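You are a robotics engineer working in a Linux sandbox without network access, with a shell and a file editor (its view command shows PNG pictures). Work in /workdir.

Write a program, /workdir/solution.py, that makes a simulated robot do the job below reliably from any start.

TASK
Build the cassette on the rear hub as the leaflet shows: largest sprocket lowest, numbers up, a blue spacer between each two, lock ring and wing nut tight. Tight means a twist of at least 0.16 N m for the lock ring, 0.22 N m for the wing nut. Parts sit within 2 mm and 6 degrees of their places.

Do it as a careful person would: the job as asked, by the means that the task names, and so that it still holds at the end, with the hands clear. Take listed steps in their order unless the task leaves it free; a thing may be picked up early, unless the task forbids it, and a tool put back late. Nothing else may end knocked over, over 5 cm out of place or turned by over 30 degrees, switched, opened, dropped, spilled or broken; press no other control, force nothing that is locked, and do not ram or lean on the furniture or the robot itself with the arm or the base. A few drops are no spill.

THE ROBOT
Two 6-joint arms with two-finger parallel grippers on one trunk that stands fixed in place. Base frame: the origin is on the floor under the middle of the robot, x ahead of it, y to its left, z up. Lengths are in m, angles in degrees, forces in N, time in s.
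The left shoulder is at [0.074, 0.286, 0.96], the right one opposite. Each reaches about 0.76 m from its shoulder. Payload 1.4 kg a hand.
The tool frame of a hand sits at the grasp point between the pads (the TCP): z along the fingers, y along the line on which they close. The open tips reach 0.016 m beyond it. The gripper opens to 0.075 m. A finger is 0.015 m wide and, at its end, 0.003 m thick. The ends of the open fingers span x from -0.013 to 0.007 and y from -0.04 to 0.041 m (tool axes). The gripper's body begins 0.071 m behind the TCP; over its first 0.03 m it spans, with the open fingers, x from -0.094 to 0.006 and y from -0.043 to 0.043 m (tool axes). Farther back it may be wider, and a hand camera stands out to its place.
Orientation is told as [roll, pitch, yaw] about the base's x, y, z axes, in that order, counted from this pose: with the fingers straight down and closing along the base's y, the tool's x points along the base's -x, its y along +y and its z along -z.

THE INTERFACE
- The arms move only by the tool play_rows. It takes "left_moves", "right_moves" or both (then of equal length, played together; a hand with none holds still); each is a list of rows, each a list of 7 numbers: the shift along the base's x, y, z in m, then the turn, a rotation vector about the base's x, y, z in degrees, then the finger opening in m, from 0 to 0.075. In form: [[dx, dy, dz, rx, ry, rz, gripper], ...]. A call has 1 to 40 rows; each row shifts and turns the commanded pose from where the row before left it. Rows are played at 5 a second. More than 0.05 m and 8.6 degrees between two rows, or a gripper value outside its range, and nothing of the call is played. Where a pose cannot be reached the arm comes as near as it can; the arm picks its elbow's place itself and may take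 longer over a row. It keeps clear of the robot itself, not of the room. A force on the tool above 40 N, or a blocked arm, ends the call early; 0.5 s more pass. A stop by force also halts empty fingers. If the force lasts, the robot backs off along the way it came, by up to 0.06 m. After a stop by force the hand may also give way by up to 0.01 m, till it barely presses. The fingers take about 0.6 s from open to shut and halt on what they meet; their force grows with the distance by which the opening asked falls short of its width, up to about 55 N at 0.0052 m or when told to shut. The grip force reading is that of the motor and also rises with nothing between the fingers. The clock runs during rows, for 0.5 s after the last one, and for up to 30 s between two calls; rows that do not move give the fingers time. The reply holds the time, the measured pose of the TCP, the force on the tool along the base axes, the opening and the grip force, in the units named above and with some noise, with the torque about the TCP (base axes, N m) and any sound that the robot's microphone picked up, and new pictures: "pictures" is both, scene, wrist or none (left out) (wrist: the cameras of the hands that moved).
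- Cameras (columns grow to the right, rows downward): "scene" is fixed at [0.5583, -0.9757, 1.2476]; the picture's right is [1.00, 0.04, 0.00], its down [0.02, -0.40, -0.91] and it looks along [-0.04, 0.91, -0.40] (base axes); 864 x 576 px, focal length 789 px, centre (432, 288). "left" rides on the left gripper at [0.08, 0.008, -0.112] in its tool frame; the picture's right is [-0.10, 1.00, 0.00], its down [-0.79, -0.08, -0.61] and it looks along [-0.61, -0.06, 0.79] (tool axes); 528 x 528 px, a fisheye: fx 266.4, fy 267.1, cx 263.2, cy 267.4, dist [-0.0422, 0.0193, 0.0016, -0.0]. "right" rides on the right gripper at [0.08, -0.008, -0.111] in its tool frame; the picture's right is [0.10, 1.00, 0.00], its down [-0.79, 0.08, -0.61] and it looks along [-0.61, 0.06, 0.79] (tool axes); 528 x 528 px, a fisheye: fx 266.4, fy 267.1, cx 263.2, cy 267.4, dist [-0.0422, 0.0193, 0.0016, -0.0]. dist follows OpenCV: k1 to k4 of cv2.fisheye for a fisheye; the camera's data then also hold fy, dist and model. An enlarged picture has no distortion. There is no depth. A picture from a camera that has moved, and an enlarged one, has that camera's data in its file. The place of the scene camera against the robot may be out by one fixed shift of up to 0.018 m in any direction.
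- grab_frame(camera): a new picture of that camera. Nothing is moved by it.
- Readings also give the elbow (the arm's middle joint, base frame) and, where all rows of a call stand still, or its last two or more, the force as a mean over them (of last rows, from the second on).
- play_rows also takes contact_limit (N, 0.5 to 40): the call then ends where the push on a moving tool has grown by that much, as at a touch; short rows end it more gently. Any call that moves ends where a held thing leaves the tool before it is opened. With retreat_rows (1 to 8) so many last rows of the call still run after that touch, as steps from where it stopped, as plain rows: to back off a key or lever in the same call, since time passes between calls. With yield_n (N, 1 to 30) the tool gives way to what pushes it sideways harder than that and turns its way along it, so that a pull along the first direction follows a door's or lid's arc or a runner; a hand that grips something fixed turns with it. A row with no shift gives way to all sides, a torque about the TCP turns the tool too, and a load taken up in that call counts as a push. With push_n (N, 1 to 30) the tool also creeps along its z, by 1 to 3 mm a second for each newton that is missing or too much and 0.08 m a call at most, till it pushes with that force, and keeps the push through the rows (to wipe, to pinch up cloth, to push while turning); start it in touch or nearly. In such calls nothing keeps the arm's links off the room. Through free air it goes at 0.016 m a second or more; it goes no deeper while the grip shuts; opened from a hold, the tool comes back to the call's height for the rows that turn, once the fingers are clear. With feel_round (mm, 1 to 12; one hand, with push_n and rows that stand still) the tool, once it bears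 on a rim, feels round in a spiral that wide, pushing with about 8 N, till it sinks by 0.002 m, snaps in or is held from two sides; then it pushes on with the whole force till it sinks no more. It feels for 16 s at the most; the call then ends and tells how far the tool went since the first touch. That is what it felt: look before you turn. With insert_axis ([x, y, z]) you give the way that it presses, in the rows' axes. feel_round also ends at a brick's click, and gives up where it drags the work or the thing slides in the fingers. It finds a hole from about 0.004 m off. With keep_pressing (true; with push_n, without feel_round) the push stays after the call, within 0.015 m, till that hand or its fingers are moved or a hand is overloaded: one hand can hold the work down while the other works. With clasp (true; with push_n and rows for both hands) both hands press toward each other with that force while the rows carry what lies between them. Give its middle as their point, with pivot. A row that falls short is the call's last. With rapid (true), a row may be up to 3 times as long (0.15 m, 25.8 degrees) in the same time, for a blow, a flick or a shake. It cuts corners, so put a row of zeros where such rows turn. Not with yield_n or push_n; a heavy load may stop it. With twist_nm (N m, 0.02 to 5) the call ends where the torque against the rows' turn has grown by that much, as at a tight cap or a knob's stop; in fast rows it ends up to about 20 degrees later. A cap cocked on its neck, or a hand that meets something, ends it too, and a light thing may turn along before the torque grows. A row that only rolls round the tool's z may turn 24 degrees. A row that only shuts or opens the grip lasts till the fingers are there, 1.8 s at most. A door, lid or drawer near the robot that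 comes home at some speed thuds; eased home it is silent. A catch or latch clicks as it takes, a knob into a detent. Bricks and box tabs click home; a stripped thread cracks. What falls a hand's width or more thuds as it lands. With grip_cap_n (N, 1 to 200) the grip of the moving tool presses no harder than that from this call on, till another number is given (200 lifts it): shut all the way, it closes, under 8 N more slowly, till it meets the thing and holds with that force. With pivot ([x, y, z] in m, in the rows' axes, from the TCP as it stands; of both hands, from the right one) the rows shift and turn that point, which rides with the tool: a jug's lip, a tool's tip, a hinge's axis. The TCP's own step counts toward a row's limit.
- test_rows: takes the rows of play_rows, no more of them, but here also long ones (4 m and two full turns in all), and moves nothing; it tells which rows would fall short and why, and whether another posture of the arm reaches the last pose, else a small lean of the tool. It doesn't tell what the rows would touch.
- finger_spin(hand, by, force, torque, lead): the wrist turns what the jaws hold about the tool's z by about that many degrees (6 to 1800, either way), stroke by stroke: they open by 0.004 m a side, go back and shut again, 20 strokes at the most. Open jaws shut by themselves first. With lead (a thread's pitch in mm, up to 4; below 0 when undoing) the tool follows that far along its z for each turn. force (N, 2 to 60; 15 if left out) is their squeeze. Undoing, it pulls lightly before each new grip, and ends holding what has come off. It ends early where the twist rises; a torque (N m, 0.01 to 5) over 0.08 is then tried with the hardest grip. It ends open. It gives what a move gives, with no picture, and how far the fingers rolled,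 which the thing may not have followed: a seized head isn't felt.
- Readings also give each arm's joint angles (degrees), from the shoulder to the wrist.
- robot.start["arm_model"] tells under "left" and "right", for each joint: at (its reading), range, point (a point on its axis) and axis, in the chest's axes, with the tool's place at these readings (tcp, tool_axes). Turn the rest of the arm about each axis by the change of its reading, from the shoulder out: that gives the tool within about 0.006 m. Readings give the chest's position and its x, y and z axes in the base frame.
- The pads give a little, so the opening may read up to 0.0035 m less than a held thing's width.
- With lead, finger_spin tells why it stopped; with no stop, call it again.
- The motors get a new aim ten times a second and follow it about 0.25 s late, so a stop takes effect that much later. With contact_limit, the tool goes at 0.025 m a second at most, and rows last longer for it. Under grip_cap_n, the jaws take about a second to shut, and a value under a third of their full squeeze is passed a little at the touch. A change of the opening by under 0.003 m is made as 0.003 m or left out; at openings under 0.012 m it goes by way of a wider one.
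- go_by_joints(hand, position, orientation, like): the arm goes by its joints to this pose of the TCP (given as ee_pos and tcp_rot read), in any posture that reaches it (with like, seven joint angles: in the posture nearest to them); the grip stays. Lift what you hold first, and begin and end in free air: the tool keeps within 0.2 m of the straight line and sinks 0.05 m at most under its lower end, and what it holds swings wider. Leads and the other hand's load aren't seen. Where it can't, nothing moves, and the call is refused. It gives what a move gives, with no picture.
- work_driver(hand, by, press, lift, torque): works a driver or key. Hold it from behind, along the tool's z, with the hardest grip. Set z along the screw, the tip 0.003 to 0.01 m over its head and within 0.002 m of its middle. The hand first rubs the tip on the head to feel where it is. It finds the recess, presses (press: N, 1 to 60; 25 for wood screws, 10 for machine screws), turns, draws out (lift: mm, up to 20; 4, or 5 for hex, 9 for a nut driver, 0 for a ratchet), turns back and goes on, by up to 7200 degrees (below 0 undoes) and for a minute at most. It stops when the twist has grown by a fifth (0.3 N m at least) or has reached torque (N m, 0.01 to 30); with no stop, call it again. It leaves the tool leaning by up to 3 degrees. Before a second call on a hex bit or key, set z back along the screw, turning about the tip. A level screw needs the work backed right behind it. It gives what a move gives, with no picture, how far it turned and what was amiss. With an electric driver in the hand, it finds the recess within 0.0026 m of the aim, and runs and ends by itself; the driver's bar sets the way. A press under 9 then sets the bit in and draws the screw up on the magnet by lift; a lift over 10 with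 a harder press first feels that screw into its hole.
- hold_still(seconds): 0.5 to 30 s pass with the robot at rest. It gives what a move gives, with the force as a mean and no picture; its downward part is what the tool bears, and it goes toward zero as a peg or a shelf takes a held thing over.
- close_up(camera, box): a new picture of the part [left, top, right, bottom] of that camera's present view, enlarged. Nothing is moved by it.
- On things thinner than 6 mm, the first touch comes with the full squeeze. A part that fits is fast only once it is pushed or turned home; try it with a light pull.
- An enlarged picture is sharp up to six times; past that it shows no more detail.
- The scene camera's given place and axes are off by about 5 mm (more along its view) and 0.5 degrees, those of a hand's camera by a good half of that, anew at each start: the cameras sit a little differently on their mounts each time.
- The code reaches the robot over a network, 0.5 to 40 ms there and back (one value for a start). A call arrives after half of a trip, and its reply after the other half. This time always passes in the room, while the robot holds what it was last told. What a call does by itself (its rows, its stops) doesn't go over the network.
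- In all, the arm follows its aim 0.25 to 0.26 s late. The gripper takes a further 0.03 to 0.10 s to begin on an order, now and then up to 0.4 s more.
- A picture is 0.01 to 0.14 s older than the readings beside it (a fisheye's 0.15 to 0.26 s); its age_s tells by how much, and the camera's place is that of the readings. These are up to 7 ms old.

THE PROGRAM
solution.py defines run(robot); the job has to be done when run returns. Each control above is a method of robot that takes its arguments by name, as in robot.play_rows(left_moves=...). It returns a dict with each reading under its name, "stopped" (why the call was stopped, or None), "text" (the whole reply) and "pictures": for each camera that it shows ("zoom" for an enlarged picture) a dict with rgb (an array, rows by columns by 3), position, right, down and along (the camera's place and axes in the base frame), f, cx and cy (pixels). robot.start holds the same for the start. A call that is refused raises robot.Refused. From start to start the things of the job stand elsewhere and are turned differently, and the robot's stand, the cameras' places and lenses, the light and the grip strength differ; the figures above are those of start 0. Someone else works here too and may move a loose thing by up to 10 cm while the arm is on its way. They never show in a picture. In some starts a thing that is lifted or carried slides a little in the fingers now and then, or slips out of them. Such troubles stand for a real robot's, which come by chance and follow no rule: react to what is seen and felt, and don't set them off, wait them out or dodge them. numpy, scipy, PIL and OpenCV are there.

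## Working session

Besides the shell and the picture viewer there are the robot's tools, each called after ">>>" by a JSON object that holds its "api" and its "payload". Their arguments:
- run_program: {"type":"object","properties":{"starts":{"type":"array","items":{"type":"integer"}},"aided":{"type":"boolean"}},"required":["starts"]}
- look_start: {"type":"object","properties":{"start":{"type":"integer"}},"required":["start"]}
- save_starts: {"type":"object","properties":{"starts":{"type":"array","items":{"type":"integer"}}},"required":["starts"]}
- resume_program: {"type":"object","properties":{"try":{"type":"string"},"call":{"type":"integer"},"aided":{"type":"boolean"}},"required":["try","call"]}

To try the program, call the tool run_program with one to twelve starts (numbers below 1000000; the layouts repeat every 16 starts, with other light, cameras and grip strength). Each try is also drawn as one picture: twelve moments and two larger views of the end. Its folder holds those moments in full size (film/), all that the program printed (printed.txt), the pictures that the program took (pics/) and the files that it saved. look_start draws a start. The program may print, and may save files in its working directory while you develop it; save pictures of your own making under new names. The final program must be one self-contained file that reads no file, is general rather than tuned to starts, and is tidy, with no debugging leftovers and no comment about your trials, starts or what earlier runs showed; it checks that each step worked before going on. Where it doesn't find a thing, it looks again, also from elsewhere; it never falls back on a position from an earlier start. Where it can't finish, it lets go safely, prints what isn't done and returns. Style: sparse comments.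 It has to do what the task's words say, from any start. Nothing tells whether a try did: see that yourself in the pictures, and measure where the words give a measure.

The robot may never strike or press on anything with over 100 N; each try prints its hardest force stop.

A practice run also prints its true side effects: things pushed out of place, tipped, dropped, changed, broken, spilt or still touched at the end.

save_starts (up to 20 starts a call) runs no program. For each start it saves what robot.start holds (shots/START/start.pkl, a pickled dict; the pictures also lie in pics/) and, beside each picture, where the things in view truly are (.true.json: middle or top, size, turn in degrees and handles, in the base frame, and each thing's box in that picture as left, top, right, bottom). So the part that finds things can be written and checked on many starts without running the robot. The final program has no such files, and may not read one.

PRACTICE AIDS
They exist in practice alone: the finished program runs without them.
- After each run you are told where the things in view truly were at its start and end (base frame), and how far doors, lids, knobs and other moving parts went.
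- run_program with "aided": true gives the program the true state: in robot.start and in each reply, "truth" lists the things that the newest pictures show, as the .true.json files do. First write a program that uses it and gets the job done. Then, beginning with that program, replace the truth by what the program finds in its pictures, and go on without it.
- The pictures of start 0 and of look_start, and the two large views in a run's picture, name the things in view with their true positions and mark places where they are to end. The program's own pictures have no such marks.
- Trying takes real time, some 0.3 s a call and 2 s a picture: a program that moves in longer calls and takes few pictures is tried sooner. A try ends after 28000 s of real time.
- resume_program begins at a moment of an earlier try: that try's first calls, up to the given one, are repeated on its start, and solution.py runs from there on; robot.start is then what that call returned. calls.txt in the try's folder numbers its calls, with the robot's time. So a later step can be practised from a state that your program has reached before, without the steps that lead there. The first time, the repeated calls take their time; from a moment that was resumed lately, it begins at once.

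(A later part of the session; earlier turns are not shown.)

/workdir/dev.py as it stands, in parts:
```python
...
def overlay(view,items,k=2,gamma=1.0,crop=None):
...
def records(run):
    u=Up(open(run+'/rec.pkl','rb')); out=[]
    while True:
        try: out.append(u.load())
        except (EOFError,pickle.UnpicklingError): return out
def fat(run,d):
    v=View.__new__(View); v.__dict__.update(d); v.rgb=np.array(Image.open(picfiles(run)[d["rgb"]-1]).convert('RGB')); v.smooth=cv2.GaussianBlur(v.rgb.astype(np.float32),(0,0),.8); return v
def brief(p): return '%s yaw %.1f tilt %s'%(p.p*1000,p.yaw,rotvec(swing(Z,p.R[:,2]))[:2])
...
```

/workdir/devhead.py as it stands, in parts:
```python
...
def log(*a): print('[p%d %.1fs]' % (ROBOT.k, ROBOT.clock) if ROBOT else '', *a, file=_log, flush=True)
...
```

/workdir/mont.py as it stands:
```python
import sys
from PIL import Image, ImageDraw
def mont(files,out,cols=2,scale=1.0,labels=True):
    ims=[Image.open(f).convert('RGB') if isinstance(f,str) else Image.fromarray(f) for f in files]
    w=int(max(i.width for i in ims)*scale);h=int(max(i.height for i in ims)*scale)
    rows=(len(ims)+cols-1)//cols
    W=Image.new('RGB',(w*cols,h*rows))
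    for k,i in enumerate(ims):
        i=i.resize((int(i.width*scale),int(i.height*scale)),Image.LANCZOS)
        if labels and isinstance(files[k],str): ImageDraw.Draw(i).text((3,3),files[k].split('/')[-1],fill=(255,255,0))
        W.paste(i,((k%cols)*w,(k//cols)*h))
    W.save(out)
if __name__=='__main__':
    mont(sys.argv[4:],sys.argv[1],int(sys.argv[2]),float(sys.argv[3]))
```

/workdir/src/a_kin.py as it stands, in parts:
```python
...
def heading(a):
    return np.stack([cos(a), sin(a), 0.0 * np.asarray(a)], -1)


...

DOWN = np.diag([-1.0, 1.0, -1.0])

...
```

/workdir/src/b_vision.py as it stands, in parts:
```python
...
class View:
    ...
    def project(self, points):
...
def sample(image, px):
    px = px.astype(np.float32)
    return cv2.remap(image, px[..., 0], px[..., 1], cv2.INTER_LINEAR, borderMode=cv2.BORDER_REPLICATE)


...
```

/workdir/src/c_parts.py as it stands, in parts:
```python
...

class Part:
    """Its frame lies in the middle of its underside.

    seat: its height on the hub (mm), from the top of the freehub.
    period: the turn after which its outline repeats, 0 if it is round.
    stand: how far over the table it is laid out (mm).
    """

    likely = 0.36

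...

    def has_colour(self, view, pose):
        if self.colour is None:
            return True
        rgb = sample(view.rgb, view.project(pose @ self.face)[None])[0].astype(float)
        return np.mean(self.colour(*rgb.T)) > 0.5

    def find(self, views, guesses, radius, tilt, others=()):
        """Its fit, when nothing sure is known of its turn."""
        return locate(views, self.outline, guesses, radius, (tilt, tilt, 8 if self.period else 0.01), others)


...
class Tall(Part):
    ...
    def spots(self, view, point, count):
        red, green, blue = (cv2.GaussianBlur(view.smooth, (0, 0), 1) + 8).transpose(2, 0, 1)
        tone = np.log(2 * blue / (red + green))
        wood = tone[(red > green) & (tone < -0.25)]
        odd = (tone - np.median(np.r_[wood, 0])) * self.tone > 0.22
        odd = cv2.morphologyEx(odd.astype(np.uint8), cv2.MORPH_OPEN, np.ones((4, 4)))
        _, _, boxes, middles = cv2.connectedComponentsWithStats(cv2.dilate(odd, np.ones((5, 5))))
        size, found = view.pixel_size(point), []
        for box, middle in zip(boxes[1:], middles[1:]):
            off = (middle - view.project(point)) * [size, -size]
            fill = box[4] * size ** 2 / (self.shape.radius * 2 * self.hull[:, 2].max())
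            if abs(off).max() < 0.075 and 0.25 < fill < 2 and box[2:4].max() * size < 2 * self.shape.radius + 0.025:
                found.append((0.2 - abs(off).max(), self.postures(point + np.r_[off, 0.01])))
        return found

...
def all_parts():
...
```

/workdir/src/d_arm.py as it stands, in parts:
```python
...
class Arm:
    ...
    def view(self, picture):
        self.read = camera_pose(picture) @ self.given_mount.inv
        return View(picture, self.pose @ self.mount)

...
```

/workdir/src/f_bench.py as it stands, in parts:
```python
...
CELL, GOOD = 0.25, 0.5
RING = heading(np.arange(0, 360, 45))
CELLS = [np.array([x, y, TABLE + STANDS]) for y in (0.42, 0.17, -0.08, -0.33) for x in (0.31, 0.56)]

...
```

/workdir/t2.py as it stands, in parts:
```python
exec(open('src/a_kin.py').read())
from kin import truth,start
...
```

>>> {"api": "run_program", "payload": {"starts": [0,1,2,3,4,6,7,8,9,12,13,15], "aided": true}}

```text
start 0: the program ran to its end; ended at 59 s after 91 calls; force stops 0; side effects: none; picture: runs/017_start0/film.png
truly, at the start (base frame, m): rear hub middle [0.544, 0.0, 0.829], turned -90.0 degrees; spoke guard middle [0.65, 0.346, 0.762], turned -88.0 degrees; thirty-two tooth sprocket middle [0.655, 0.186, 0.762], turned -88.0 degrees; spacer middle [0.535, -0.211, 0.764], turned -90.0 degrees; twenty-eight tooth sprocket middle [0.49, 0.346, 0.762], turned -88.0 degrees; spacer middle [0.535, -0.291, 0.764], turned -90.0 degrees; twenty-four tooth sprocket middle [0.489, 0.181, 0.762], turned -88.0 degrees; spacer middle [0.435, -0.126, 0.764], turned -90.0 degrees; twenty-one tooth sprocket middle [0.618, -0.137, 0.762], turned -90.0 degrees; spacer middle [0.46, -0.196, 0.764], turned -90.0 degrees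; eighteen tooth sprocket middle [0.622, -0.367, 0.762], turned -90.0 degrees; spacer middle [0.468, -0.266, 0.764], turned -90.0 degrees; sixteen tooth sprocket middle [0.625, -0.255, 0.762], turned -90.0 degrees; spacer middle [0.455, -0.336, 0.764], turned -90.0 degrees; fourteen tooth sprocket middle [0.512, -0.127, 0.762], turned -90.0 degrees; spacer middle [0.388, -0.181, 0.764], turned -90.0 degrees
truly, at the end (base frame, m): rear hub middle [0.544, 0.0, 0.829], turned -90.0 degrees; spoke guard middle [0.65, 0.346, 0.762], turned -88.0 degrees; thirty-two tooth sprocket middle [0.655, 0.186, 0.762], turned -88.0 degrees; spacer middle [0.535, -0.211, 0.764], turned -90.0 degrees; twenty-eight tooth sprocket middle [0.49, 0.346, 0.762], turned -88.0 degrees; spacer middle [0.535, -0.291, 0.764], turned -90.0 degrees; twenty-four tooth sprocket middle [0.489, 0.181, 0.762], turned -88.0 degrees; spacer middle [0.435, -0.126, 0.764], turned -90.0 degrees; twenty-one tooth sprocket middle [0.618, -0.137, 0.762], turned -90.0 degrees; spacer middle [0.46, -0.196, 0.764], turned -90.0 degrees; eighteen tooth sprocket middle [0.622, -0.367, 0.762], turned -90.0 degrees; spacer middle [0.468, -0.266, 0.764], turned -90.0 degrees; sixteen tooth sprocket middle [0.625, -0.255, 0.762], turned -90.0 degrees; spacer middle [0.455, -0.336, 0.764], turned -90.0 degrees; fourteen tooth sprocket middle [0.512, -0.127, 0.762], turned -90.0 degrees; spacer middle [0.388, -0.181, 0.764], turned -90.0 degrees

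start 1: the program ran to its end; ended at 84 s after 125 calls; force stops 0; side effects: none; picture: runs/017_start1/film.png
truly, at the start (base frame, m): rear hub middle [0.54, 0.05, 0.829], turned -90.0 degrees; spoke guard middle [0.581, 0.41, 0.762], turned -96.0 degrees; thirty-two tooth sprocket middle [0.564, 0.251, 0.762], turned -96.0 degrees; spacer middle [0.539, -0.162, 0.764], turned -89.0 degrees; twenty-eight tooth sprocket middle [0.423, 0.432, 0.762], turned -96.0 degrees; spacer middle [0.539, -0.242, 0.764], turned -89.0 degrees; twenty-four tooth sprocket middle [0.399, 0.269, 0.762], turned -96.0 degrees; spacer middle [0.438, -0.078, 0.764], turned -89.0 degrees; twenty-one tooth sprocket middle [0.621, -0.087, 0.762], turned -89.0 degrees; spacer middle [0.463, -0.147, 0.764], turned -89.0 degrees; eighteen tooth sprocket middle [0.627, -0.317, 0.762], turned -89.0 degrees; spacer middle [0.472, -0.217, 0.764], turned -89.0 degrees; sixteen tooth sprocket middle [0.629, -0.205, 0.762], turned -89.0 degrees; spacer middle [0.46, -0.288, 0.764], turned -89.0 degrees; fourteen tooth sprocket middle [0.515, -0.078, 0.762], turned -89.0 degrees; spacer middle [0.391, -0.133, 0.764], turned -89.0 degrees
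truly, at the end (base frame, m): rear hub middle [0.54, 0.05, 0.829], turned -90.0 degrees; spoke guard middle [0.581, 0.41, 0.762], turned -96.0 degrees; thirty-two tooth sprocket middle [0.564, 0.251, 0.762], turned -96.0 degrees; spacer middle [0.539, -0.162, 0.764], turned -89.0 degrees; twenty-eight tooth sprocket middle [0.423, 0.432, 0.762], turned -96.0 degrees; spacer middle [0.539, -0.242, 0.764], turned -89.0 degrees; twenty-four tooth sprocket middle [0.399, 0.269, 0.762], turned -96.0 degrees; spacer middle [0.438, -0.078, 0.764], turned -89.0 degrees; twenty-one tooth sprocket middle [0.621, -0.087, 0.762], turned -89.0 degrees; spacer middle [0.463, -0.147, 0.764], turned -89.0 degrees; eighteen tooth sprocket middle [0.627, -0.317, 0.762], turned -89.0 degrees; spacer middle [0.472, -0.217, 0.764], turned -89.0 degrees; sixteen tooth sprocket middle [0.629, -0.205, 0.762], turned -89.0 degrees; spacer middle [0.46, -0.288, 0.764], turned -89.0 degrees; fourteen tooth sprocket middle [0.515, -0.078, 0.762], turned -89.0 degrees; spacer middle [0.391, -0.133, 0.764], turned -89.0 degrees

start 2: the program ran to its end; ended at 43 s after 73 calls; force stops 0; side effects: none; picture: runs/017_start2/film.png
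truly, at the start (base frame, m): rear hub middle [0.49, 0.2, 0.829], turned -90.0 degrees; spoke guard middle [0.584, 0.533, 0.762], turned -89.0 degrees; thirty-two tooth sprocket middle [0.587, 0.373, 0.762], turned -89.0 degrees; spacer middle [0.485, -0.011, 0.764], turned -90.0 degrees; twenty-eight tooth sprocket middle [0.425, 0.536, 0.762], turned -89.0 degrees; spacer middle [0.485, -0.091, 0.764], turned -90.0 degrees; twenty-four tooth sprocket middle [0.421, 0.37, 0.762], turned -89.0 degrees; spacer middle [0.385, 0.074, 0.764], turned -90.0 degrees; twenty-one tooth sprocket middle [0.568, 0.063, 0.762], turned -90.0 degrees; spacer middle [0.41, 0.004, 0.764], turned -90.0 degrees; eighteen tooth sprocket middle [0.572, -0.167, 0.762], turned -90.0 degrees; spacer middle [0.418, -0.066, 0.764], turned -90.0 degrees; sixteen tooth sprocket middle [0.575, -0.055, 0.762], turned -90.0 degrees; spacer middle [0.405, -0.136, 0.764], turned -90.0 degrees; fourteen tooth sprocket middle [0.462, 0.073, 0.762], turned -90.0 degrees; spacer middle [0.338, 0.019, 0.764], turned -90.0 degrees
truly, at the end (base frame, m): rear hub middle [0.49, 0.2, 0.829], turned -90.0 degrees; spoke guard middle [0.584, 0.533, 0.762], turned -89.0 degrees; thirty-two tooth sprocket middle [0.587, 0.373, 0.762], turned -89.0 degrees; spacer middle [0.485, -0.011, 0.764], turned -90.0 degrees; twenty-eight tooth sprocket middle [0.425, 0.536, 0.762], turned -89.0 degrees; spacer middle [0.485, -0.091, 0.764], turned -90.0 degrees; twenty-four tooth sprocket middle [0.421, 0.37, 0.762], turned -89.0 degrees; spacer middle [0.385, 0.074, 0.764], turned -90.0 degrees; twenty-one tooth sprocket middle [0.568, 0.063, 0.762], turned -90.0 degrees; spacer middle [0.41, 0.004, 0.764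], turned -90.0 degrees; eighteen tooth sprocket middle [0.572, -0.167, 0.762], turned -90.0 degrees; spacer middle [0.418, -0.066, 0.764], turned -90.0 degrees; sixteen tooth sprocket middle [0.575, -0.055, 0.762], turned -90.0 degrees; spacer middle [0.405, -0.136, 0.764], turned -90.0 degrees; fourteen tooth sprocket middle [0.462, 0.073, 0.762], turned -90.0 degrees; spacer middle [0.338, 0.019, 0.764], turned -90.0 degrees

start 3: the program ran to its end; ended at 55 s after 86 calls; force stops 0; side effects: none; picture: runs/017_start3/film.png
truly, at the start (base frame, m): rear hub middle [0.49, 0.15, 0.829], turned -90.0 degrees; spoke guard middle [0.591, 0.484, 0.762], turned -89.0 degrees; thirty-two tooth sprocket middle [0.595, 0.324, 0.762], turned -89.0 degrees; spacer middle [0.507, -0.067, 0.764], turned -93.0 degrees; twenty-eight tooth sprocket middle [0.432, 0.485, 0.762], turned -89.0 degrees; spacer middle [0.503, -0.146, 0.764], turned -93.0 degrees; twenty-four tooth sprocket middle [0.43, 0.32, 0.762], turned -89.0 degrees; spacer middle [0.412, 0.024, 0.764], turned -93.0 degrees; twenty-one tooth sprocket middle [0.594, 0.003, 0.762], turned -93.0 degrees; spacer middle [0.433, -0.048, 0.764], turned -93.0 degrees; eighteen tooth sprocket middle [0.585, -0.227, 0.762], turned -93.0 degrees; spacer middle [0.437, -0.118, 0.764], turned -93.0 degrees; sixteen tooth sprocket middle [0.594, -0.116, 0.762], turned -93.0 degrees; spacer middle [0.42, -0.187, 0.764], turned -93.0 degrees; fourteen tooth sprocket middle [0.489, 0.018, 0.762], turned -93.0 degrees; spacer middle [0.362, -0.029, 0.764], turned -93.0 degrees
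truly, at the end (base frame, m): rear hub middle [0.49, 0.15, 0.829], turned -90.0 degrees; spoke guard middle [0.591, 0.484, 0.762], turned -89.0 degrees; thirty-two tooth sprocket middle [0.595, 0.324, 0.762], turned -89.0 degrees; spacer middle [0.507, -0.067, 0.764], turned -93.0 degrees; twenty-eight tooth sprocket middle [0.432, 0.485, 0.762], turned -89.0 degrees; spacer middle [0.503, -0.146, 0.764], turned -93.0 degrees; twenty-four tooth sprocket middle [0.43, 0.32, 0.762], turned -89.0 degrees; spacer middle [0.412, 0.024, 0.764], turned -93.0 degrees; twenty-one tooth sprocket middle [0.594, 0.003, 0.762], turned -93.0 degrees; spacer middle [0.433, -0.048, 0.764], turned -93.0 degrees; eighteen tooth sprocket middle [0.585, -0.227, 0.762], turned -93.0 degrees; spacer middle [0.437, -0.118, 0.764], turned -93.0 degrees; sixteen tooth sprocket middle [0.594, -0.116, 0.762], turned -93.0 degrees; spacer middle [0.42, -0.187, 0.764], turned -93.0 degrees; fourteen tooth sprocket middle [0.489, 0.018, 0.762], turned -93.0 degrees; spacer middle [0.362, -0.029, 0.764], turned -93.0 degrees

start 4: the program ran to its end; ended at 49 s after 80 calls; force stops 0; side effects: none; picture: runs/017_start4/film.png
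truly, at the start (base frame, m): rear hub middle [0.44, 0.15, 0.829], turned -90.0 degrees; spoke guard middle [0.491, 0.475, 0.762], turned -92.0 degrees; thirty-two tooth sprocket middle [0.487, 0.315, 0.762], turned -92.0 degrees; spacer middle [0.435, -0.061, 0.764], turned -90.0 degrees; twenty-eight tooth sprocket middle [0.332, 0.484, 0.762], turned -92.0 degrees; spacer middle [0.435, -0.141, 0.764], turned -90.0 degrees; twenty-four tooth sprocket middle [0.321, 0.319, 0.762], turned -92.0 degrees; spacer middle [0.335, 0.024, 0.764], turned -90.0 degrees; twenty-one tooth sprocket middle [0.518, 0.013, 0.762], turned -90.0 degrees; spacer middle [0.36, -0.046, 0.764], turned -90.0 degrees; eighteen tooth sprocket middle [0.522, -0.217, 0.762], turned -90.0 degrees; spacer middle [0.368, -0.116, 0.764], turned -90.0 degrees; sixteen tooth sprocket middle [0.525, -0.105, 0.762], turned -90.0 degrees; spacer middle [0.355, -0.186, 0.764], turned -90.0 degrees; fourteen tooth sprocket middle [0.412, 0.023, 0.762], turned -90.0 degrees; spacer middle [0.288, -0.031, 0.764], turned -90.0 degrees
truly, at the end (base frame, m): rear hub middle [0.44, 0.15, 0.829], turned -90.0 degrees; spoke guard middle [0.491, 0.475, 0.762], turned -92.0 degrees; thirty-two tooth sprocket middle [0.487, 0.315, 0.762], turned -92.0 degrees; spacer middle [0.435, -0.061, 0.764], turned -90.0 degrees; twenty-eight tooth sprocket middle [0.332, 0.484, 0.762], turned -92.0 degrees; spacer middle [0.435, -0.141, 0.764], turned -90.0 degrees; twenty-four tooth sprocket middle [0.321, 0.319, 0.762], turned -92.0 degrees; spacer middle [0.335, 0.024, 0.764], turned -90.0 degrees; twenty-one tooth sprocket middle [0.518, 0.013, 0.762], turned -90.0 degrees; spacer middle [0.36, -0.046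, 0.764], turned -90.0 degrees; eighteen tooth sprocket middle [0.522, -0.217, 0.762], turned -90.0 degrees; spacer middle [0.368, -0.116, 0.764], turned -90.0 degrees; sixteen tooth sprocket middle [0.525, -0.105, 0.762], turned -90.0 degrees; spacer middle [0.355, -0.186, 0.764], turned -90.0 degrees; fourteen tooth sprocket middle [0.412, 0.023, 0.762], turned -90.0 degrees; spacer middle [0.288, -0.031, 0.764], turned -90.0 degrees

start 6: the program ran to its end; ended at 59 s after 96 calls; force stops 0; side effects: none; picture: runs/017_start6/film.png
truly, at the start (base frame, m): rear hub middle [0.575, 0.15, 0.829], turned 164.0 degrees; spoke guard middle [0.583, 0.476, 0.762], turned -95.0 degrees; thirty-two tooth sprocket middle [0.57, 0.316, 0.762], turned -95.0 degrees; spacer middle [0.557, -0.064, 0.764], turned -90.0 degrees; twenty-eight tooth sprocket middle [0.425, 0.494, 0.762], turned -95.0 degrees; spacer middle [0.558, -0.144, 0.764], turned -90.0 degrees; twenty-four tooth sprocket middle [0.404, 0.33, 0.762], turned -95.0 degrees; spacer middle [0.457, 0.02, 0.764], turned -90.0 degrees; twenty-one tooth sprocket middle [0.64, 0.01, 0.762], turned -90.0 degrees; spacer middle [0.482, -0.05, 0.764], turned -90.0 degrees; eighteen tooth sprocket middle [0.645, -0.22, 0.762], turned -90.0 degrees; spacer middle [0.49, -0.12, 0.764], turned -90.0 degrees; sixteen tooth sprocket middle [0.647, -0.108, 0.762], turned -90.0 degrees; spacer middle [0.478, -0.19, 0.764], turned -90.0 degrees; fourteen tooth sprocket middle [0.534, 0.019, 0.762], turned -90.0 degrees; spacer middle [0.41, -0.035, 0.764], turned -90.0 degrees
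truly, at the end (base frame, m): rear hub middle [0.575, 0.15, 0.829], turned 164.0 degrees; spoke guard middle [0.583, 0.476, 0.762], turned -95.0 degrees; thirty-two tooth sprocket middle [0.57, 0.316, 0.762], turned -95.0 degrees; spacer middle [0.557, -0.064, 0.764], turned -90.0 degrees; twenty-eight tooth sprocket middle [0.425, 0.494, 0.762], turned -95.0 degrees; spacer middle [0.558, -0.144, 0.764], turned -90.0 degrees; twenty-four tooth sprocket middle [0.404, 0.33, 0.762], turned -95.0 degrees; spacer middle [0.457, 0.02, 0.764], turned -90.0 degrees; twenty-one tooth sprocket middle [0.64, 0.01, 0.762], turned -90.0 degrees; spacer middle [0.482, -0.05, 0.764], turned -90.0 degrees; eighteen tooth sprocket middle [0.645, -0.22, 0.762], turned -90.0 degrees; spacer middle [0.49, -0.12, 0.764], turned -90.0 degrees; sixteen tooth sprocket middle [0.647, -0.108, 0.762], turned -90.0 degrees; spacer middle [0.478, -0.19, 0.764], turned -90.0 degrees; fourteen tooth sprocket middle [0.534, 0.019, 0.762], turned -90.0 degrees; spacer middle [0.41, -0.035, 0.764], turned -90.0 degrees

start 7: the program ran to its end; ended at 52 s after 84 calls; force stops 0; side effects: none; picture: runs/017_start7/film.png
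truly, at the start (base frame, m): rear hub middle [0.39, 0.15, 0.829], turned -90.0 degrees; spoke guard middle [0.429, 0.489, 0.762], turned -99.0 degrees; thirty-two tooth sprocket middle [0.406, 0.331, 0.762], turned -99.0 degrees; spacer middle [0.424, -0.062, 0.764], turned -92.0 degrees; twenty-eight tooth sprocket middle [0.272, 0.517, 0.762], turned -99.0 degrees; spacer middle [0.421, -0.142, 0.764], turned -92.0 degrees; twenty-four tooth sprocket middle [0.241, 0.355, 0.762], turned -99.0 degrees; spacer middle [0.327, 0.026, 0.764], turned -92.0 degrees; twenty-one tooth sprocket middle [0.509, 0.009, 0.762], turned -92.0 degrees; spacer middle [0.349, -0.045, 0.764], turned -92.0 degrees; eighteen tooth sprocket middle [0.506, -0.221, 0.762], turned -92.0 degrees; spacer middle [0.355, -0.115, 0.764], turned -92.0 degrees; sixteen tooth sprocket middle [0.512, -0.109, 0.762], turned -92.0 degrees; spacer middle [0.34, -0.184, 0.764], turned -92.0 degrees; fourteen tooth sprocket middle [0.403, 0.022, 0.762], turned -92.0 degrees; spacer middle [0.278, -0.027, 0.764], turned -92.0 degrees
truly, at the end (base frame, m): rear hub middle [0.39, 0.15, 0.829], turned -90.0 degrees; spoke guard middle [0.429, 0.489, 0.762], turned -99.0 degrees; thirty-two tooth sprocket middle [0.406, 0.331, 0.762], turned -99.0 degrees; spacer middle [0.424, -0.062, 0.764], turned -92.0 degrees; twenty-eight tooth sprocket middle [0.272, 0.517, 0.762], turned -99.0 degrees; spacer middle [0.421, -0.142, 0.764], turned -92.0 degrees; twenty-four tooth sprocket middle [0.241, 0.355, 0.762], turned -99.0 degrees; spacer middle [0.327, 0.026, 0.764], turned -92.0 degrees; twenty-one tooth sprocket middle [0.509, 0.009, 0.762], turned -92.0 degrees; spacer middle [0.349, -0.045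, 0.764], turned -92.0 degrees; eighteen tooth sprocket middle [0.506, -0.221, 0.762], turned -92.0 degrees; spacer middle [0.355, -0.115, 0.764], turned -92.0 degrees; sixteen tooth sprocket middle [0.512, -0.109, 0.762], turned -92.0 degrees; spacer middle [0.34, -0.184, 0.764], turned -92.0 degrees; fourteen tooth sprocket middle [0.403, 0.022, 0.762], turned -92.0 degrees; spacer middle [0.278, -0.027, 0.764], turned -92.0 degrees

start 8: the program ran to its end; ended at 54 s after 86 calls; force stops 0; side effects: none; picture: runs/017_start8/film.png
truly, at the start (base frame, m): rear hub middle [0.44, 0.15, 0.829], turned -90.0 degrees; spoke guard middle [0.501, 0.504, 0.762], turned -86.0 degrees; thirty-two tooth sprocket middle [0.514, 0.345, 0.762], turned -86.0 degrees; spacer middle [0.428, -0.067, 0.764], turned -89.0 degrees; twenty-eight tooth sprocket middle [0.342, 0.497, 0.762], turned -86.0 degrees; spacer middle [0.429, -0.147, 0.764], turned -89.0 degrees; twenty-four tooth sprocket middle [0.348, 0.332, 0.762], turned -86.0 degrees; spacer middle [0.327, 0.017, 0.764], turned -89.0 degrees; twenty-one tooth sprocket middle [0.51, 0.008, 0.762], turned -89.0 degrees; spacer middle [0.353, -0.053, 0.764], turned -89.0 degrees; eighteen tooth sprocket middle [0.516, -0.222, 0.762], turned -89.0 degrees; spacer middle [0.361, -0.122, 0.764], turned -89.0 degrees; sixteen tooth sprocket middle [0.518, -0.11, 0.762], turned -89.0 degrees; spacer middle [0.349, -0.193, 0.764], turned -89.0 degrees; fourteen tooth sprocket middle [0.404, 0.017, 0.762], turned -89.0 degrees; spacer middle [0.28, -0.038, 0.764], turned -89.0 degrees
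truly, at the end (base frame, m): rear hub middle [0.44, 0.15, 0.829], turned -90.0 degrees; spoke guard middle [0.501, 0.504, 0.762], turned -86.0 degrees; thirty-two tooth sprocket middle [0.514, 0.345, 0.762], turned -86.0 degrees; spacer middle [0.428, -0.067, 0.764], turned -89.0 degrees; twenty-eight tooth sprocket middle [0.342, 0.497, 0.762], turned -86.0 degrees; spacer middle [0.429, -0.147, 0.764], turned -89.0 degrees; twenty-four tooth sprocket middle [0.348, 0.332, 0.762], turned -86.0 degrees; spacer middle [0.327, 0.017, 0.764], turned -89.0 degrees; twenty-one tooth sprocket middle [0.51, 0.008, 0.762], turned -89.0 degrees; spacer middle [0.353, -0.053, 0.764], turned -89.0 degrees; eighteen tooth sprocket middle [0.516, -0.222, 0.762], turned -89.0 degrees; spacer middle [0.361, -0.122, 0.764], turned -89.0 degrees; sixteen tooth sprocket middle [0.518, -0.11, 0.762], turned -89.0 degrees; spacer middle [0.349, -0.193, 0.764], turned -89.0 degrees; fourteen tooth sprocket middle [0.404, 0.017, 0.762], turned -89.0 degrees; spacer middle [0.28, -0.038, 0.764], turned -89.0 degrees

start 9: the program ran to its end; ended at 54 s after 82 calls; force stops 0; side effects: none; picture: runs/017_start9/film.png
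truly, at the start (base frame, m): rear hub middle [0.49, 0.1, 0.829], turned -90.0 degrees; spoke guard middle [0.562, 0.437, 0.762], turned -96.0 degrees; thirty-two tooth sprocket middle [0.547, 0.278, 0.762], turned -96.0 degrees; spacer middle [0.499, -0.112, 0.764], turned -87.0 degrees; twenty-eight tooth sprocket middle [0.405, 0.458, 0.762], turned -96.0 degrees; spacer middle [0.503, -0.192, 0.764], turned -87.0 degrees; twenty-four tooth sprocket middle [0.381, 0.294, 0.762], turned -96.0 degrees; spacer middle [0.395, -0.032, 0.764], turned -87.0 degrees; twenty-one tooth sprocket middle [0.579, -0.034, 0.762], turned -87.0 degrees; spacer middle [0.423, -0.101, 0.764], turned -87.0 degrees; eighteen tooth sprocket middle [0.593, -0.264, 0.762], turned -87.0 degrees; spacer middle [0.435, -0.17, 0.764], turned -87.0 degrees; sixteen tooth sprocket middle [0.591, -0.152, 0.762], turned -87.0 degrees; spacer middle [0.425, -0.241, 0.764], turned -87.0 degrees; fourteen tooth sprocket middle [0.472, -0.03, 0.762], turned -87.0 degrees; spacer middle [0.351, -0.089, 0.764], turned -87.0 degrees
truly, at the end (base frame, m): rear hub middle [0.49, 0.1, 0.829], turned -90.0 degrees; spoke guard middle [0.562, 0.437, 0.762], turned -96.0 degrees; thirty-two tooth sprocket middle [0.547, 0.278, 0.762], turned -96.0 degrees; spacer middle [0.499, -0.112, 0.764], turned -87.0 degrees; twenty-eight tooth sprocket middle [0.405, 0.458, 0.762], turned -96.0 degrees; spacer middle [0.503, -0.192, 0.764], turned -87.0 degrees; twenty-four tooth sprocket middle [0.381, 0.294, 0.762], turned -96.0 degrees; spacer middle [0.395, -0.032, 0.764], turned -87.0 degrees; twenty-one tooth sprocket middle [0.579, -0.034, 0.762], turned -87.0 degrees; spacer middle [0.423, -0.101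, 0.764], turned -87.0 degrees; eighteen tooth sprocket middle [0.593, -0.264, 0.762], turned -87.0 degrees; spacer middle [0.435, -0.17, 0.764], turned -87.0 degrees; sixteen tooth sprocket middle [0.591, -0.152, 0.762], turned -87.0 degrees; spacer middle [0.425, -0.241, 0.764], turned -87.0 degrees; fourteen tooth sprocket middle [0.472, -0.03, 0.762], turned -87.0 degrees; spacer middle [0.351, -0.089, 0.764], turned -87.0 degrees

start 12: the program ran to its end; ended at 54 s after 84 calls; force stops 0; side effects: none; picture: runs/017_start12/film.png
truly, at the start (base frame, m): rear hub middle [0.54, 0.05, 0.829], turned -90.0 degrees; spoke guard middle [0.565, 0.408, 0.762], turned -90.0 degrees; thirty-two tooth sprocket middle [0.567, 0.249, 0.762], turned -90.0 degrees; spacer middle [0.535, -0.161, 0.764], turned -90.0 degrees; twenty-eight tooth sprocket middle [0.406, 0.413, 0.762], turned -90.0 degrees; spacer middle [0.535, -0.241, 0.764], turned -90.0 degrees; twenty-four tooth sprocket middle [0.401, 0.248, 0.762], turned -90.0 degrees; spacer middle [0.435, -0.076, 0.764], turned -90.0 degrees; twenty-one tooth sprocket middle [0.618, -0.087, 0.762], turned -90.0 degrees; spacer middle [0.46, -0.146, 0.764], turned -90.0 degrees; eighteen tooth sprocket middle [0.622, -0.317, 0.762], turned -90.0 degrees; spacer middle [0.468, -0.216, 0.764], turned -90.0 degrees; sixteen tooth sprocket middle [0.625, -0.205, 0.762], turned -90.0 degrees; spacer middle [0.455, -0.286, 0.764], turned -90.0 degrees; fourteen tooth sprocket middle [0.512, -0.077, 0.762], turned -90.0 degrees; spacer middle [0.388, -0.131, 0.764], turned -90.0 degrees
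truly, at the end (base frame, m): rear hub middle [0.54, 0.05, 0.829], turned -90.0 degrees; spoke guard middle [0.565, 0.408, 0.762], turned -90.0 degrees; thirty-two tooth sprocket middle [0.567, 0.249, 0.762], turned -90.0 degrees; spacer middle [0.535, -0.161, 0.764], turned -90.0 degrees; twenty-eight tooth sprocket middle [0.406, 0.413, 0.762], turned -90.0 degrees; spacer middle [0.535, -0.241, 0.764], turned -90.0 degrees; twenty-four tooth sprocket middle [0.401, 0.248, 0.762], turned -90.0 degrees; spacer middle [0.435, -0.076, 0.764], turned -90.0 degrees; twenty-one tooth sprocket middle [0.618, -0.087, 0.762], turned -90.0 degrees; spacer middle [0.46, -0.146, 0.764], turned -90.0 degrees; eighteen tooth sprocket middle [0.622, -0.317, 0.762], turned -90.0 degrees; spacer middle [0.468, -0.216, 0.764], turned -90.0 degrees; sixteen tooth sprocket middle [0.625, -0.205, 0.762], turned -90.0 degrees; spacer middle [0.455, -0.286, 0.764], turned -90.0 degrees; fourteen tooth sprocket middle [0.512, -0.077, 0.762], turned -90.0 degrees; spacer middle [0.388, -0.131, 0.764], turned -90.0 degrees

start 13: the program ran to its end; ended at 55 s after 88 calls; force stops 0; side effects: none; picture: runs/017_start13/film.png
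truly, at the start (base frame, m): rear hub middle [0.49, 0.05, 0.829], turned -90.0 degrees; spoke guard middle [0.599, 0.39, 0.762], turned -84.0 degrees; thirty-two tooth sprocket middle [0.615, 0.231, 0.762], turned -84.0 degrees; spacer middle [0.496, -0.159, 0.764], turned -90.0 degrees; twenty-eight tooth sprocket middle [0.44, 0.379, 0.762], turned -84.0 degrees; spacer middle [0.496, -0.239, 0.764], turned -90.0 degrees; twenty-four tooth sprocket middle [0.45, 0.214, 0.762], turned -84.0 degrees; spacer middle [0.395, -0.074, 0.764], turned -90.0 degrees; twenty-one tooth sprocket middle [0.578, -0.085, 0.762], turned -90.0 degrees; spacer middle [0.42, -0.144, 0.764], turned -90.0 degrees; eighteen tooth sprocket middle [0.583, -0.315, 0.762], turned -90.0 degrees; spacer middle [0.429, -0.214, 0.764], turned -90.0 degrees; sixteen tooth sprocket middle [0.586, -0.203, 0.762], turned -90.0 degrees; spacer middle [0.416, -0.284, 0.764], turned -90.0 degrees; fourteen tooth sprocket middle [0.472, -0.076, 0.762], turned -90.0 degrees; spacer middle [0.348, -0.13, 0.764], turned -90.0 degrees
truly, at the end (base frame, m): rear hub middle [0.49, 0.05, 0.829], turned -90.0 degrees; spoke guard middle [0.599, 0.39, 0.762], turned -84.0 degrees; thirty-two tooth sprocket middle [0.615, 0.231, 0.762], turned -84.0 degrees; spacer middle [0.496, -0.159, 0.764], turned -90.0 degrees; twenty-eight tooth sprocket middle [0.44, 0.379, 0.762], turned -84.0 degrees; spacer middle [0.496, -0.239, 0.764], turned -90.0 degrees; twenty-four tooth sprocket middle [0.45, 0.214, 0.762], turned -84.0 degrees; spacer middle [0.395, -0.074, 0.764], turned -90.0 degrees; twenty-one tooth sprocket middle [0.578, -0.085, 0.762], turned -90.0 degrees; spacer middle [0.42, -0.144, 0.764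], turned -90.0 degrees; eighteen tooth sprocket middle [0.583, -0.315, 0.762], turned -90.0 degrees; spacer middle [0.429, -0.214, 0.764], turned -90.0 degrees; sixteen tooth sprocket middle [0.586, -0.203, 0.762], turned -90.0 degrees; spacer middle [0.416, -0.284, 0.764], turned -90.0 degrees; fourteen tooth sprocket middle [0.472, -0.076, 0.762], turned -90.0 degrees; spacer middle [0.348, -0.13, 0.764], turned -90.0 degrees

start 15: the program ran to its end; ended at 43 s after 72 calls; force stops 0; side effects: none; picture: runs/017_start15/film.png
truly, at the start (base frame, m): rear hub middle [0.49, 0.2, 0.829], turned -90.0 degrees; spoke guard middle [0.517, 0.523, 0.762], turned -92.0 degrees; thirty-two tooth sprocket middle [0.513, 0.363, 0.762], turned -92.0 degrees; spacer middle [0.485, -0.011, 0.764], turned -90.0 degrees; twenty-eight tooth sprocket middle [0.359, 0.533, 0.762], turned -92.0 degrees; spacer middle [0.485, -0.091, 0.764], turned -90.0 degrees; twenty-four tooth sprocket middle [0.347, 0.368, 0.762], turned -92.0 degrees; spacer middle [0.385, 0.074, 0.764], turned -90.0 degrees; twenty-one tooth sprocket middle [0.568, 0.063, 0.762], turned -90.0 degrees; spacer middle [0.41, 0.004, 0.764], turned -90.0 degrees; eighteen tooth sprocket middle [0.572, -0.167, 0.762], turned -90.0 degrees; spacer middle [0.418, -0.066, 0.764], turned -90.0 degrees; sixteen tooth sprocket middle [0.575, -0.055, 0.762], turned -90.0 degrees; spacer middle [0.405, -0.136, 0.764], turned -90.0 degrees; fourteen tooth sprocket middle [0.462, 0.073, 0.762], turned -90.0 degrees; spacer middle [0.338, 0.019, 0.764], turned -90.0 degrees
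truly, at the end (base frame, m): rear hub middle [0.49, 0.2, 0.829], turned -90.0 degrees; spoke guard middle [0.517, 0.523, 0.762], turned -92.0 degrees; thirty-two tooth sprocket middle [0.513, 0.363, 0.762], turned -92.0 degrees; spacer middle [0.485, -0.011, 0.764], turned -90.0 degrees; twenty-eight tooth sprocket middle [0.359, 0.533, 0.762], turned -92.0 degrees; spacer middle [0.485, -0.091, 0.764], turned -90.0 degrees; twenty-four tooth sprocket middle [0.347, 0.368, 0.762], turned -92.0 degrees; spacer middle [0.385, 0.074, 0.764], turned -90.0 degrees; twenty-one tooth sprocket middle [0.568, 0.063, 0.762], turned -90.0 degrees; spacer middle [0.41, 0.004, 0.764], turned -90.0 degrees; eighteen tooth sprocket middle [0.572, -0.167, 0.762], turned -90.0 degrees; spacer middle [0.418, -0.066, 0.764], turned -90.0 degrees; sixteen tooth sprocket middle [0.575, -0.055, 0.762], turned -90.0 degrees; spacer middle [0.405, -0.136, 0.764], turned -90.0 degrees; fourteen tooth sprocket middle [0.462, 0.073, 0.762], turned -90.0 degrees; spacer middle [0.338, 0.019, 0.764], turned -90.0 degrees
```

```bash
cd /workdir && for s in 0 1 2 3 4 6 7 8 9 12 13 15; do echo "== $s $(grep -c None runs/017_start$s/log.txt) $(grep -i -E 'Failed|Error' runs/017_start$s/log.txt | tail -1) $(grep cpu runs/017_start$s/log.txt)"; grep -E 'sleeve|wing' runs/017_start$s/log.txt | cut -c14-90; done
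```

```text
== 0 0  [p62 58.6s] cpu 23.114159541
   sleeve [ 311.03 -269.38  745.63] yaw 91.4 tilt [-2.27 89.64]
   wing nut [ 375.67 -419.88  775.07] yaw -165.0 tilt [-87.16 -31.91]
== 1 0  [p84 83.5s] cpu 25.528441631
   sleeve [ 318.61 -227.59  746.72] yaw 85.1 tilt [ 3.75 85.75]
   wing nut [ 372.85 -358.43  769.91] yaw -4.5 tilt [-2.48 -1.39]
== 2 0  [p48 43.1s] cpu 17.0303462
   sleeve [ 339.81 -128.5   752.95] yaw 0.0 tilt [ 1.06 -0.79]
   wing nut [ 338.13 -168.25  763.7 ] yaw 0.4 tilt [ 1.08 -1.68]
== 3 0  [p57 54.6s] cpu 20.143178602
   sleeve [ 293.8  -170.99  739.73] yaw -0.0 tilt [-0.42  1.42]
   wing nut [ 350.81 -241.78  759.64] yaw -4.4 tilt [-0.01 -0.65]
== 4 0  [p56 48.5s] cpu 18.826031132
   sleeve [ 290.   -165.25  750.23] yaw -0.0 tilt [0.07 0.85]
   wing nut [ 279.49 -237.47  759.99] yaw 1.9 tilt [ 0.57 -2.36]
== 6 0  [p70 59.4s] cpu 28.056560648
   sleeve [ 344.82 -148.6   743.61] yaw -0.0 tilt [0.49 1.26]
   wing nut [ 390.83 -229.23  764.85] yaw 4.8 tilt [0.51 0.72]
== 7 0  [p57 51.5s] cpu 18.554910243
   sleeve [ 268.47 -162.51  750.31] yaw -0.0 tilt [-0.29  0.73]
   wing nut [ 251.38 -212.05  750.77] yaw -3.8 tilt [87.15  7.43]
== 8 0  [p57 53.6s] cpu 18.900142563
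   sleeve [ 276.38 -170.83  753.66] yaw 0.0 tilt [0.12 0.69]
   wing nut [ 299.61 -237.27  756.16] yaw -135.1 tilt [-62.35 -64.08]
== 9 0  [p56 53.7s] cpu 20.198903894
   sleeve [441.44 238.52 755.91] yaw -5.9 tilt [89.78 -9.1 ]
   wing nut [ 348.78 -290.45  762.07] yaw 4.2 tilt [-0.82  0.06]
== 12 0  [p57 53.6s] cpu 20.511018465
   sleeve [ 311.42 -251.83  744.22] yaw 89.8 tilt [ 0.48 90.61]
   wing nut [ 372.63 -347.25  760.63] yaw -2.8 tilt [-1.89 -0.47]
== 13 0  [p60 54.7s] cpu 22.618268011
   sleeve [ 340.67 -275.73  749.46] yaw 0.3 tilt [-1.58  0.93]
   wing nut [ 334.66 -343.57  767.  ] yaw -2.5 tilt [-1.67 -0.35]
== 15 0  [p48 43.2s] cpu 17.05465835
   sleeve [289.81 -92.67 741.97] yaw -0.0 tilt [0.12 1.23]
   wing nut [ 323.02 -188.97  764.42] yaw -3.0 tilt [-0.08  2.75]
```

```bash
cd /workdir && cat > /tmp/f.py <<'E'
from dev import *
ims=[]
for s in (9,7,0,8,1):
    run=f'runs/017_start{s}'; R=[r for r in records(run) if r['tag']=='locate']
    for r in R:
        if r['k'].get('tries')==6 and (r['score']>0.4):
            print(s,'r%.0f'%(r['shape'].radius*1e3),'%.2f'%r['score'],brief(r['pose']))
            if (s in(9,1) and r['shape'].radius<.01) or (s in (7,0,8) and r['shape'].radius>.01):
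                v=fat(run,r['views'][0]); ims.append(cv2.resize(overlay(v,[(r['shape'],r['pose'])],2,.7),(400,400),interpolation=cv2.INTER_AREA))
ims.append(cv2.resize(np.array(Image.open('shots/9/pics/000_scene.png').convert('RGB'))[176:576,150:550],(400,400)))
mont(ims,'/tmp/m.png',4,1)
E
python3 - < /tmp/f.py
```

```text
9 r8 0.54 [442.01 236.48 755.7 ] yaw -5.5 tilt [89.58 -8.66]
9 r24 0.75 [ 348.58 -290.73  762.02] yaw 4.1 tilt [-0.84  0.09]
7 r8 0.81 [ 261.75 -155.74  749.6 ] yaw 0.0 tilt [0.6 1.6]
7 r24 0.55 [ 244.67 -205.28  749.55] yaw -4.6 tilt [88.1   7.55]
0 r8 0.40 [450.35 423.2  758.48] yaw 16.7 tilt [88.92 26.61]
0 r24 0.80 [ 375.67 -419.88  775.07] yaw -165.0 tilt [-87.16 -31.91]
0 r8 0.93 [ 311.03 -269.38  745.63] yaw 91.4 tilt [-2.27 89.64]
8 r8 0.80 [ 277.81 -171.73  753.81] yaw -0.0 tilt [-0.    0.51]
8 r24 0.75 [ 299.27 -238.11  755.99] yaw -135.1 tilt [-62.52 -63.96]
1 r8 0.85 [ 321.84 -206.56  741.37] yaw 87.4 tilt [ 4.07 85.65]
1 r24 0.62 [ 372.85 -358.43  769.91] yaw -4.5 tilt [-2.48 -1.39]
```

View /tmp/m.png

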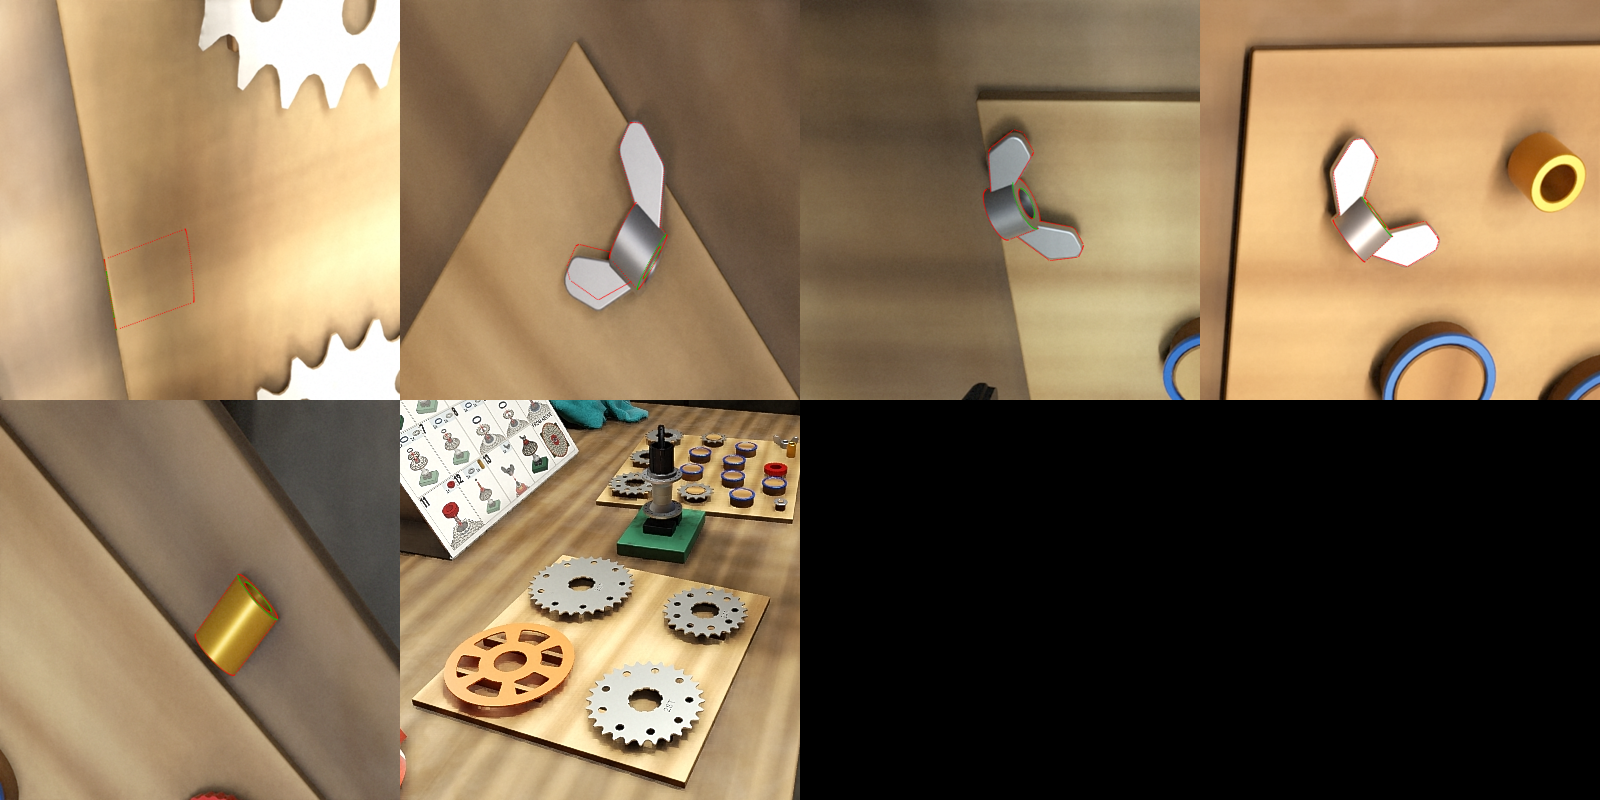

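```bash
cd /workdir && python3 - <<'E'
s=open('src/c_parts.py').read()
s=s.replace('''        red, green, blue = (cv2.GaussianBlur(view.smooth, (0, 0), 1) + 8).transpose(2, 0, 1)
        tone = np.log(2 * blue / (red + green))
        wood = tone[(red > green) & (tone < -0.25)]
''','''        tone = blueness(cv2.GaussianBlur(view.smooth, (0, 0), 1))
        wood = tone[(view.smooth[..., 0] > view.smooth[..., 1]) & (tone < -0.25)]
''')
s=s.replace('''    def find(self, views, guesses, radius, tilt, others=()):
        slack = (12, 12''','''    def has_colour(self, view, pose):
        inside = pose @ (np.vstack([0.7 * self.radius * RING + Z * self.height * share for share in (0.3, 0.7)]))
        around = pose @ self.middle + (self.shape.radius + 0.01) * heading(np.arange(0, 360, 15))
        inside, around = (np.median(blueness(sample(view.smooth, view.project(p)[None]))) for p in (inside, around))
        return (inside - around) * self.tone > 0.15

    def find(self, views, guesses, radius, tilt, others=()):
        slack = (12, 12''')
s=s.replace('''class Part:
''','''def blueness(rgb):
    return np.log((2 * rgb[..., 2] + 16) / (rgb[..., 0] + rgb[..., 1] + 16))


class Part:
''')
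open('src/c_parts.py','w').write(s)
s=open('src/f_bench.py').read()
s=s.replace("RING = heading(np.arange(0, 360, 45))\n","")
open('src/f_bench.py','w').write(s)
s=open('src/a_kin.py').read()
s=s.replace('''DOWN = np.diag''','''RING = heading(np.arange(0, 360, 45))
DOWN = np.diag''')
open('src/a_kin.py','w').write(s)
E
cat > /tmp/f.py <<'E'
from dev import *
P={p.name:p for p in all_parts()}
for s in (0,1,2,3,4,6,7,8,9,12,13,15):
    run=f'runs/017_start{s}'; R=[r for r in records(run) if r['tag']=='locate']; o=[]
    for r in R:
        if r['k'].get('tries')==6 and (r['score']>0.35):
            p=P['sleeve' if r['shape'].radius<.01 else 'wing nut']; view=fat(run,r['views'][0]); pose=r['pose']
            inside = pose @ (np.vstack([0.7 * p.radius * RING + Z * p.height * share for share in (0.3, 0.7)]))
            around = pose @ p.middle + (p.shape.radius + 0.01) * heading(np.arange(0, 360, 15))
            i,a=(np.median(blueness(sample(view.smooth, view.project(q)[None]))) for q in (inside, around))
            o.append('%s %.2f (%.2f)'%(p.name,r['score'],(i-a)*p.tone))
    print(s,o)
E
python3 - < /tmp/f.py
```

```text
0 ['sleeve 0.40 (0.06)', 'wing nut 0.80 (0.52)', 'sleeve 0.93 (1.32)']
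1 ['sleeve 0.85 (1.33)', 'wing nut 0.62 (0.44)']
2 ['sleeve 0.82 (0.63)', 'wing nut 0.69 (0.60)']
3 ['sleeve 0.81 (0.74)', 'wing nut 0.72 (0.42)']
4 ['sleeve 0.83 (0.75)', 'wing nut 0.78 (0.46)']
6 ['wing nut 0.37 (0.05)', 'wing nut 0.42 (0.14)', 'wing nut 0.43 (-0.13)', 'sleeve 0.39 (0.09)', 'sleeve 0.81 (0.55)', 'wing nut 0.83 (0.32)']
7 ['sleeve 0.39 (0.02)', 'sleeve 0.81 (0.79)', 'wing nut 0.55 (0.55)']
8 ['sleeve 0.80 (0.75)', 'wing nut 0.75 (0.49)']
9 ['sleeve 0.54 (-0.00)', 'wing nut 0.75 (0.46)']
12 ['sleeve 0.42 (0.01)', 'wing nut 0.63 (0.30)', 'sleeve 0.92 (1.25)']
13 ['wing nut 0.36 (-0.07)', 'sleeve 0.87 (1.22)', 'wing nut 0.64 (0.44)']
15 ['wing nut 0.66 (0.62)', 'sleeve 0.86 (0.62)']
```

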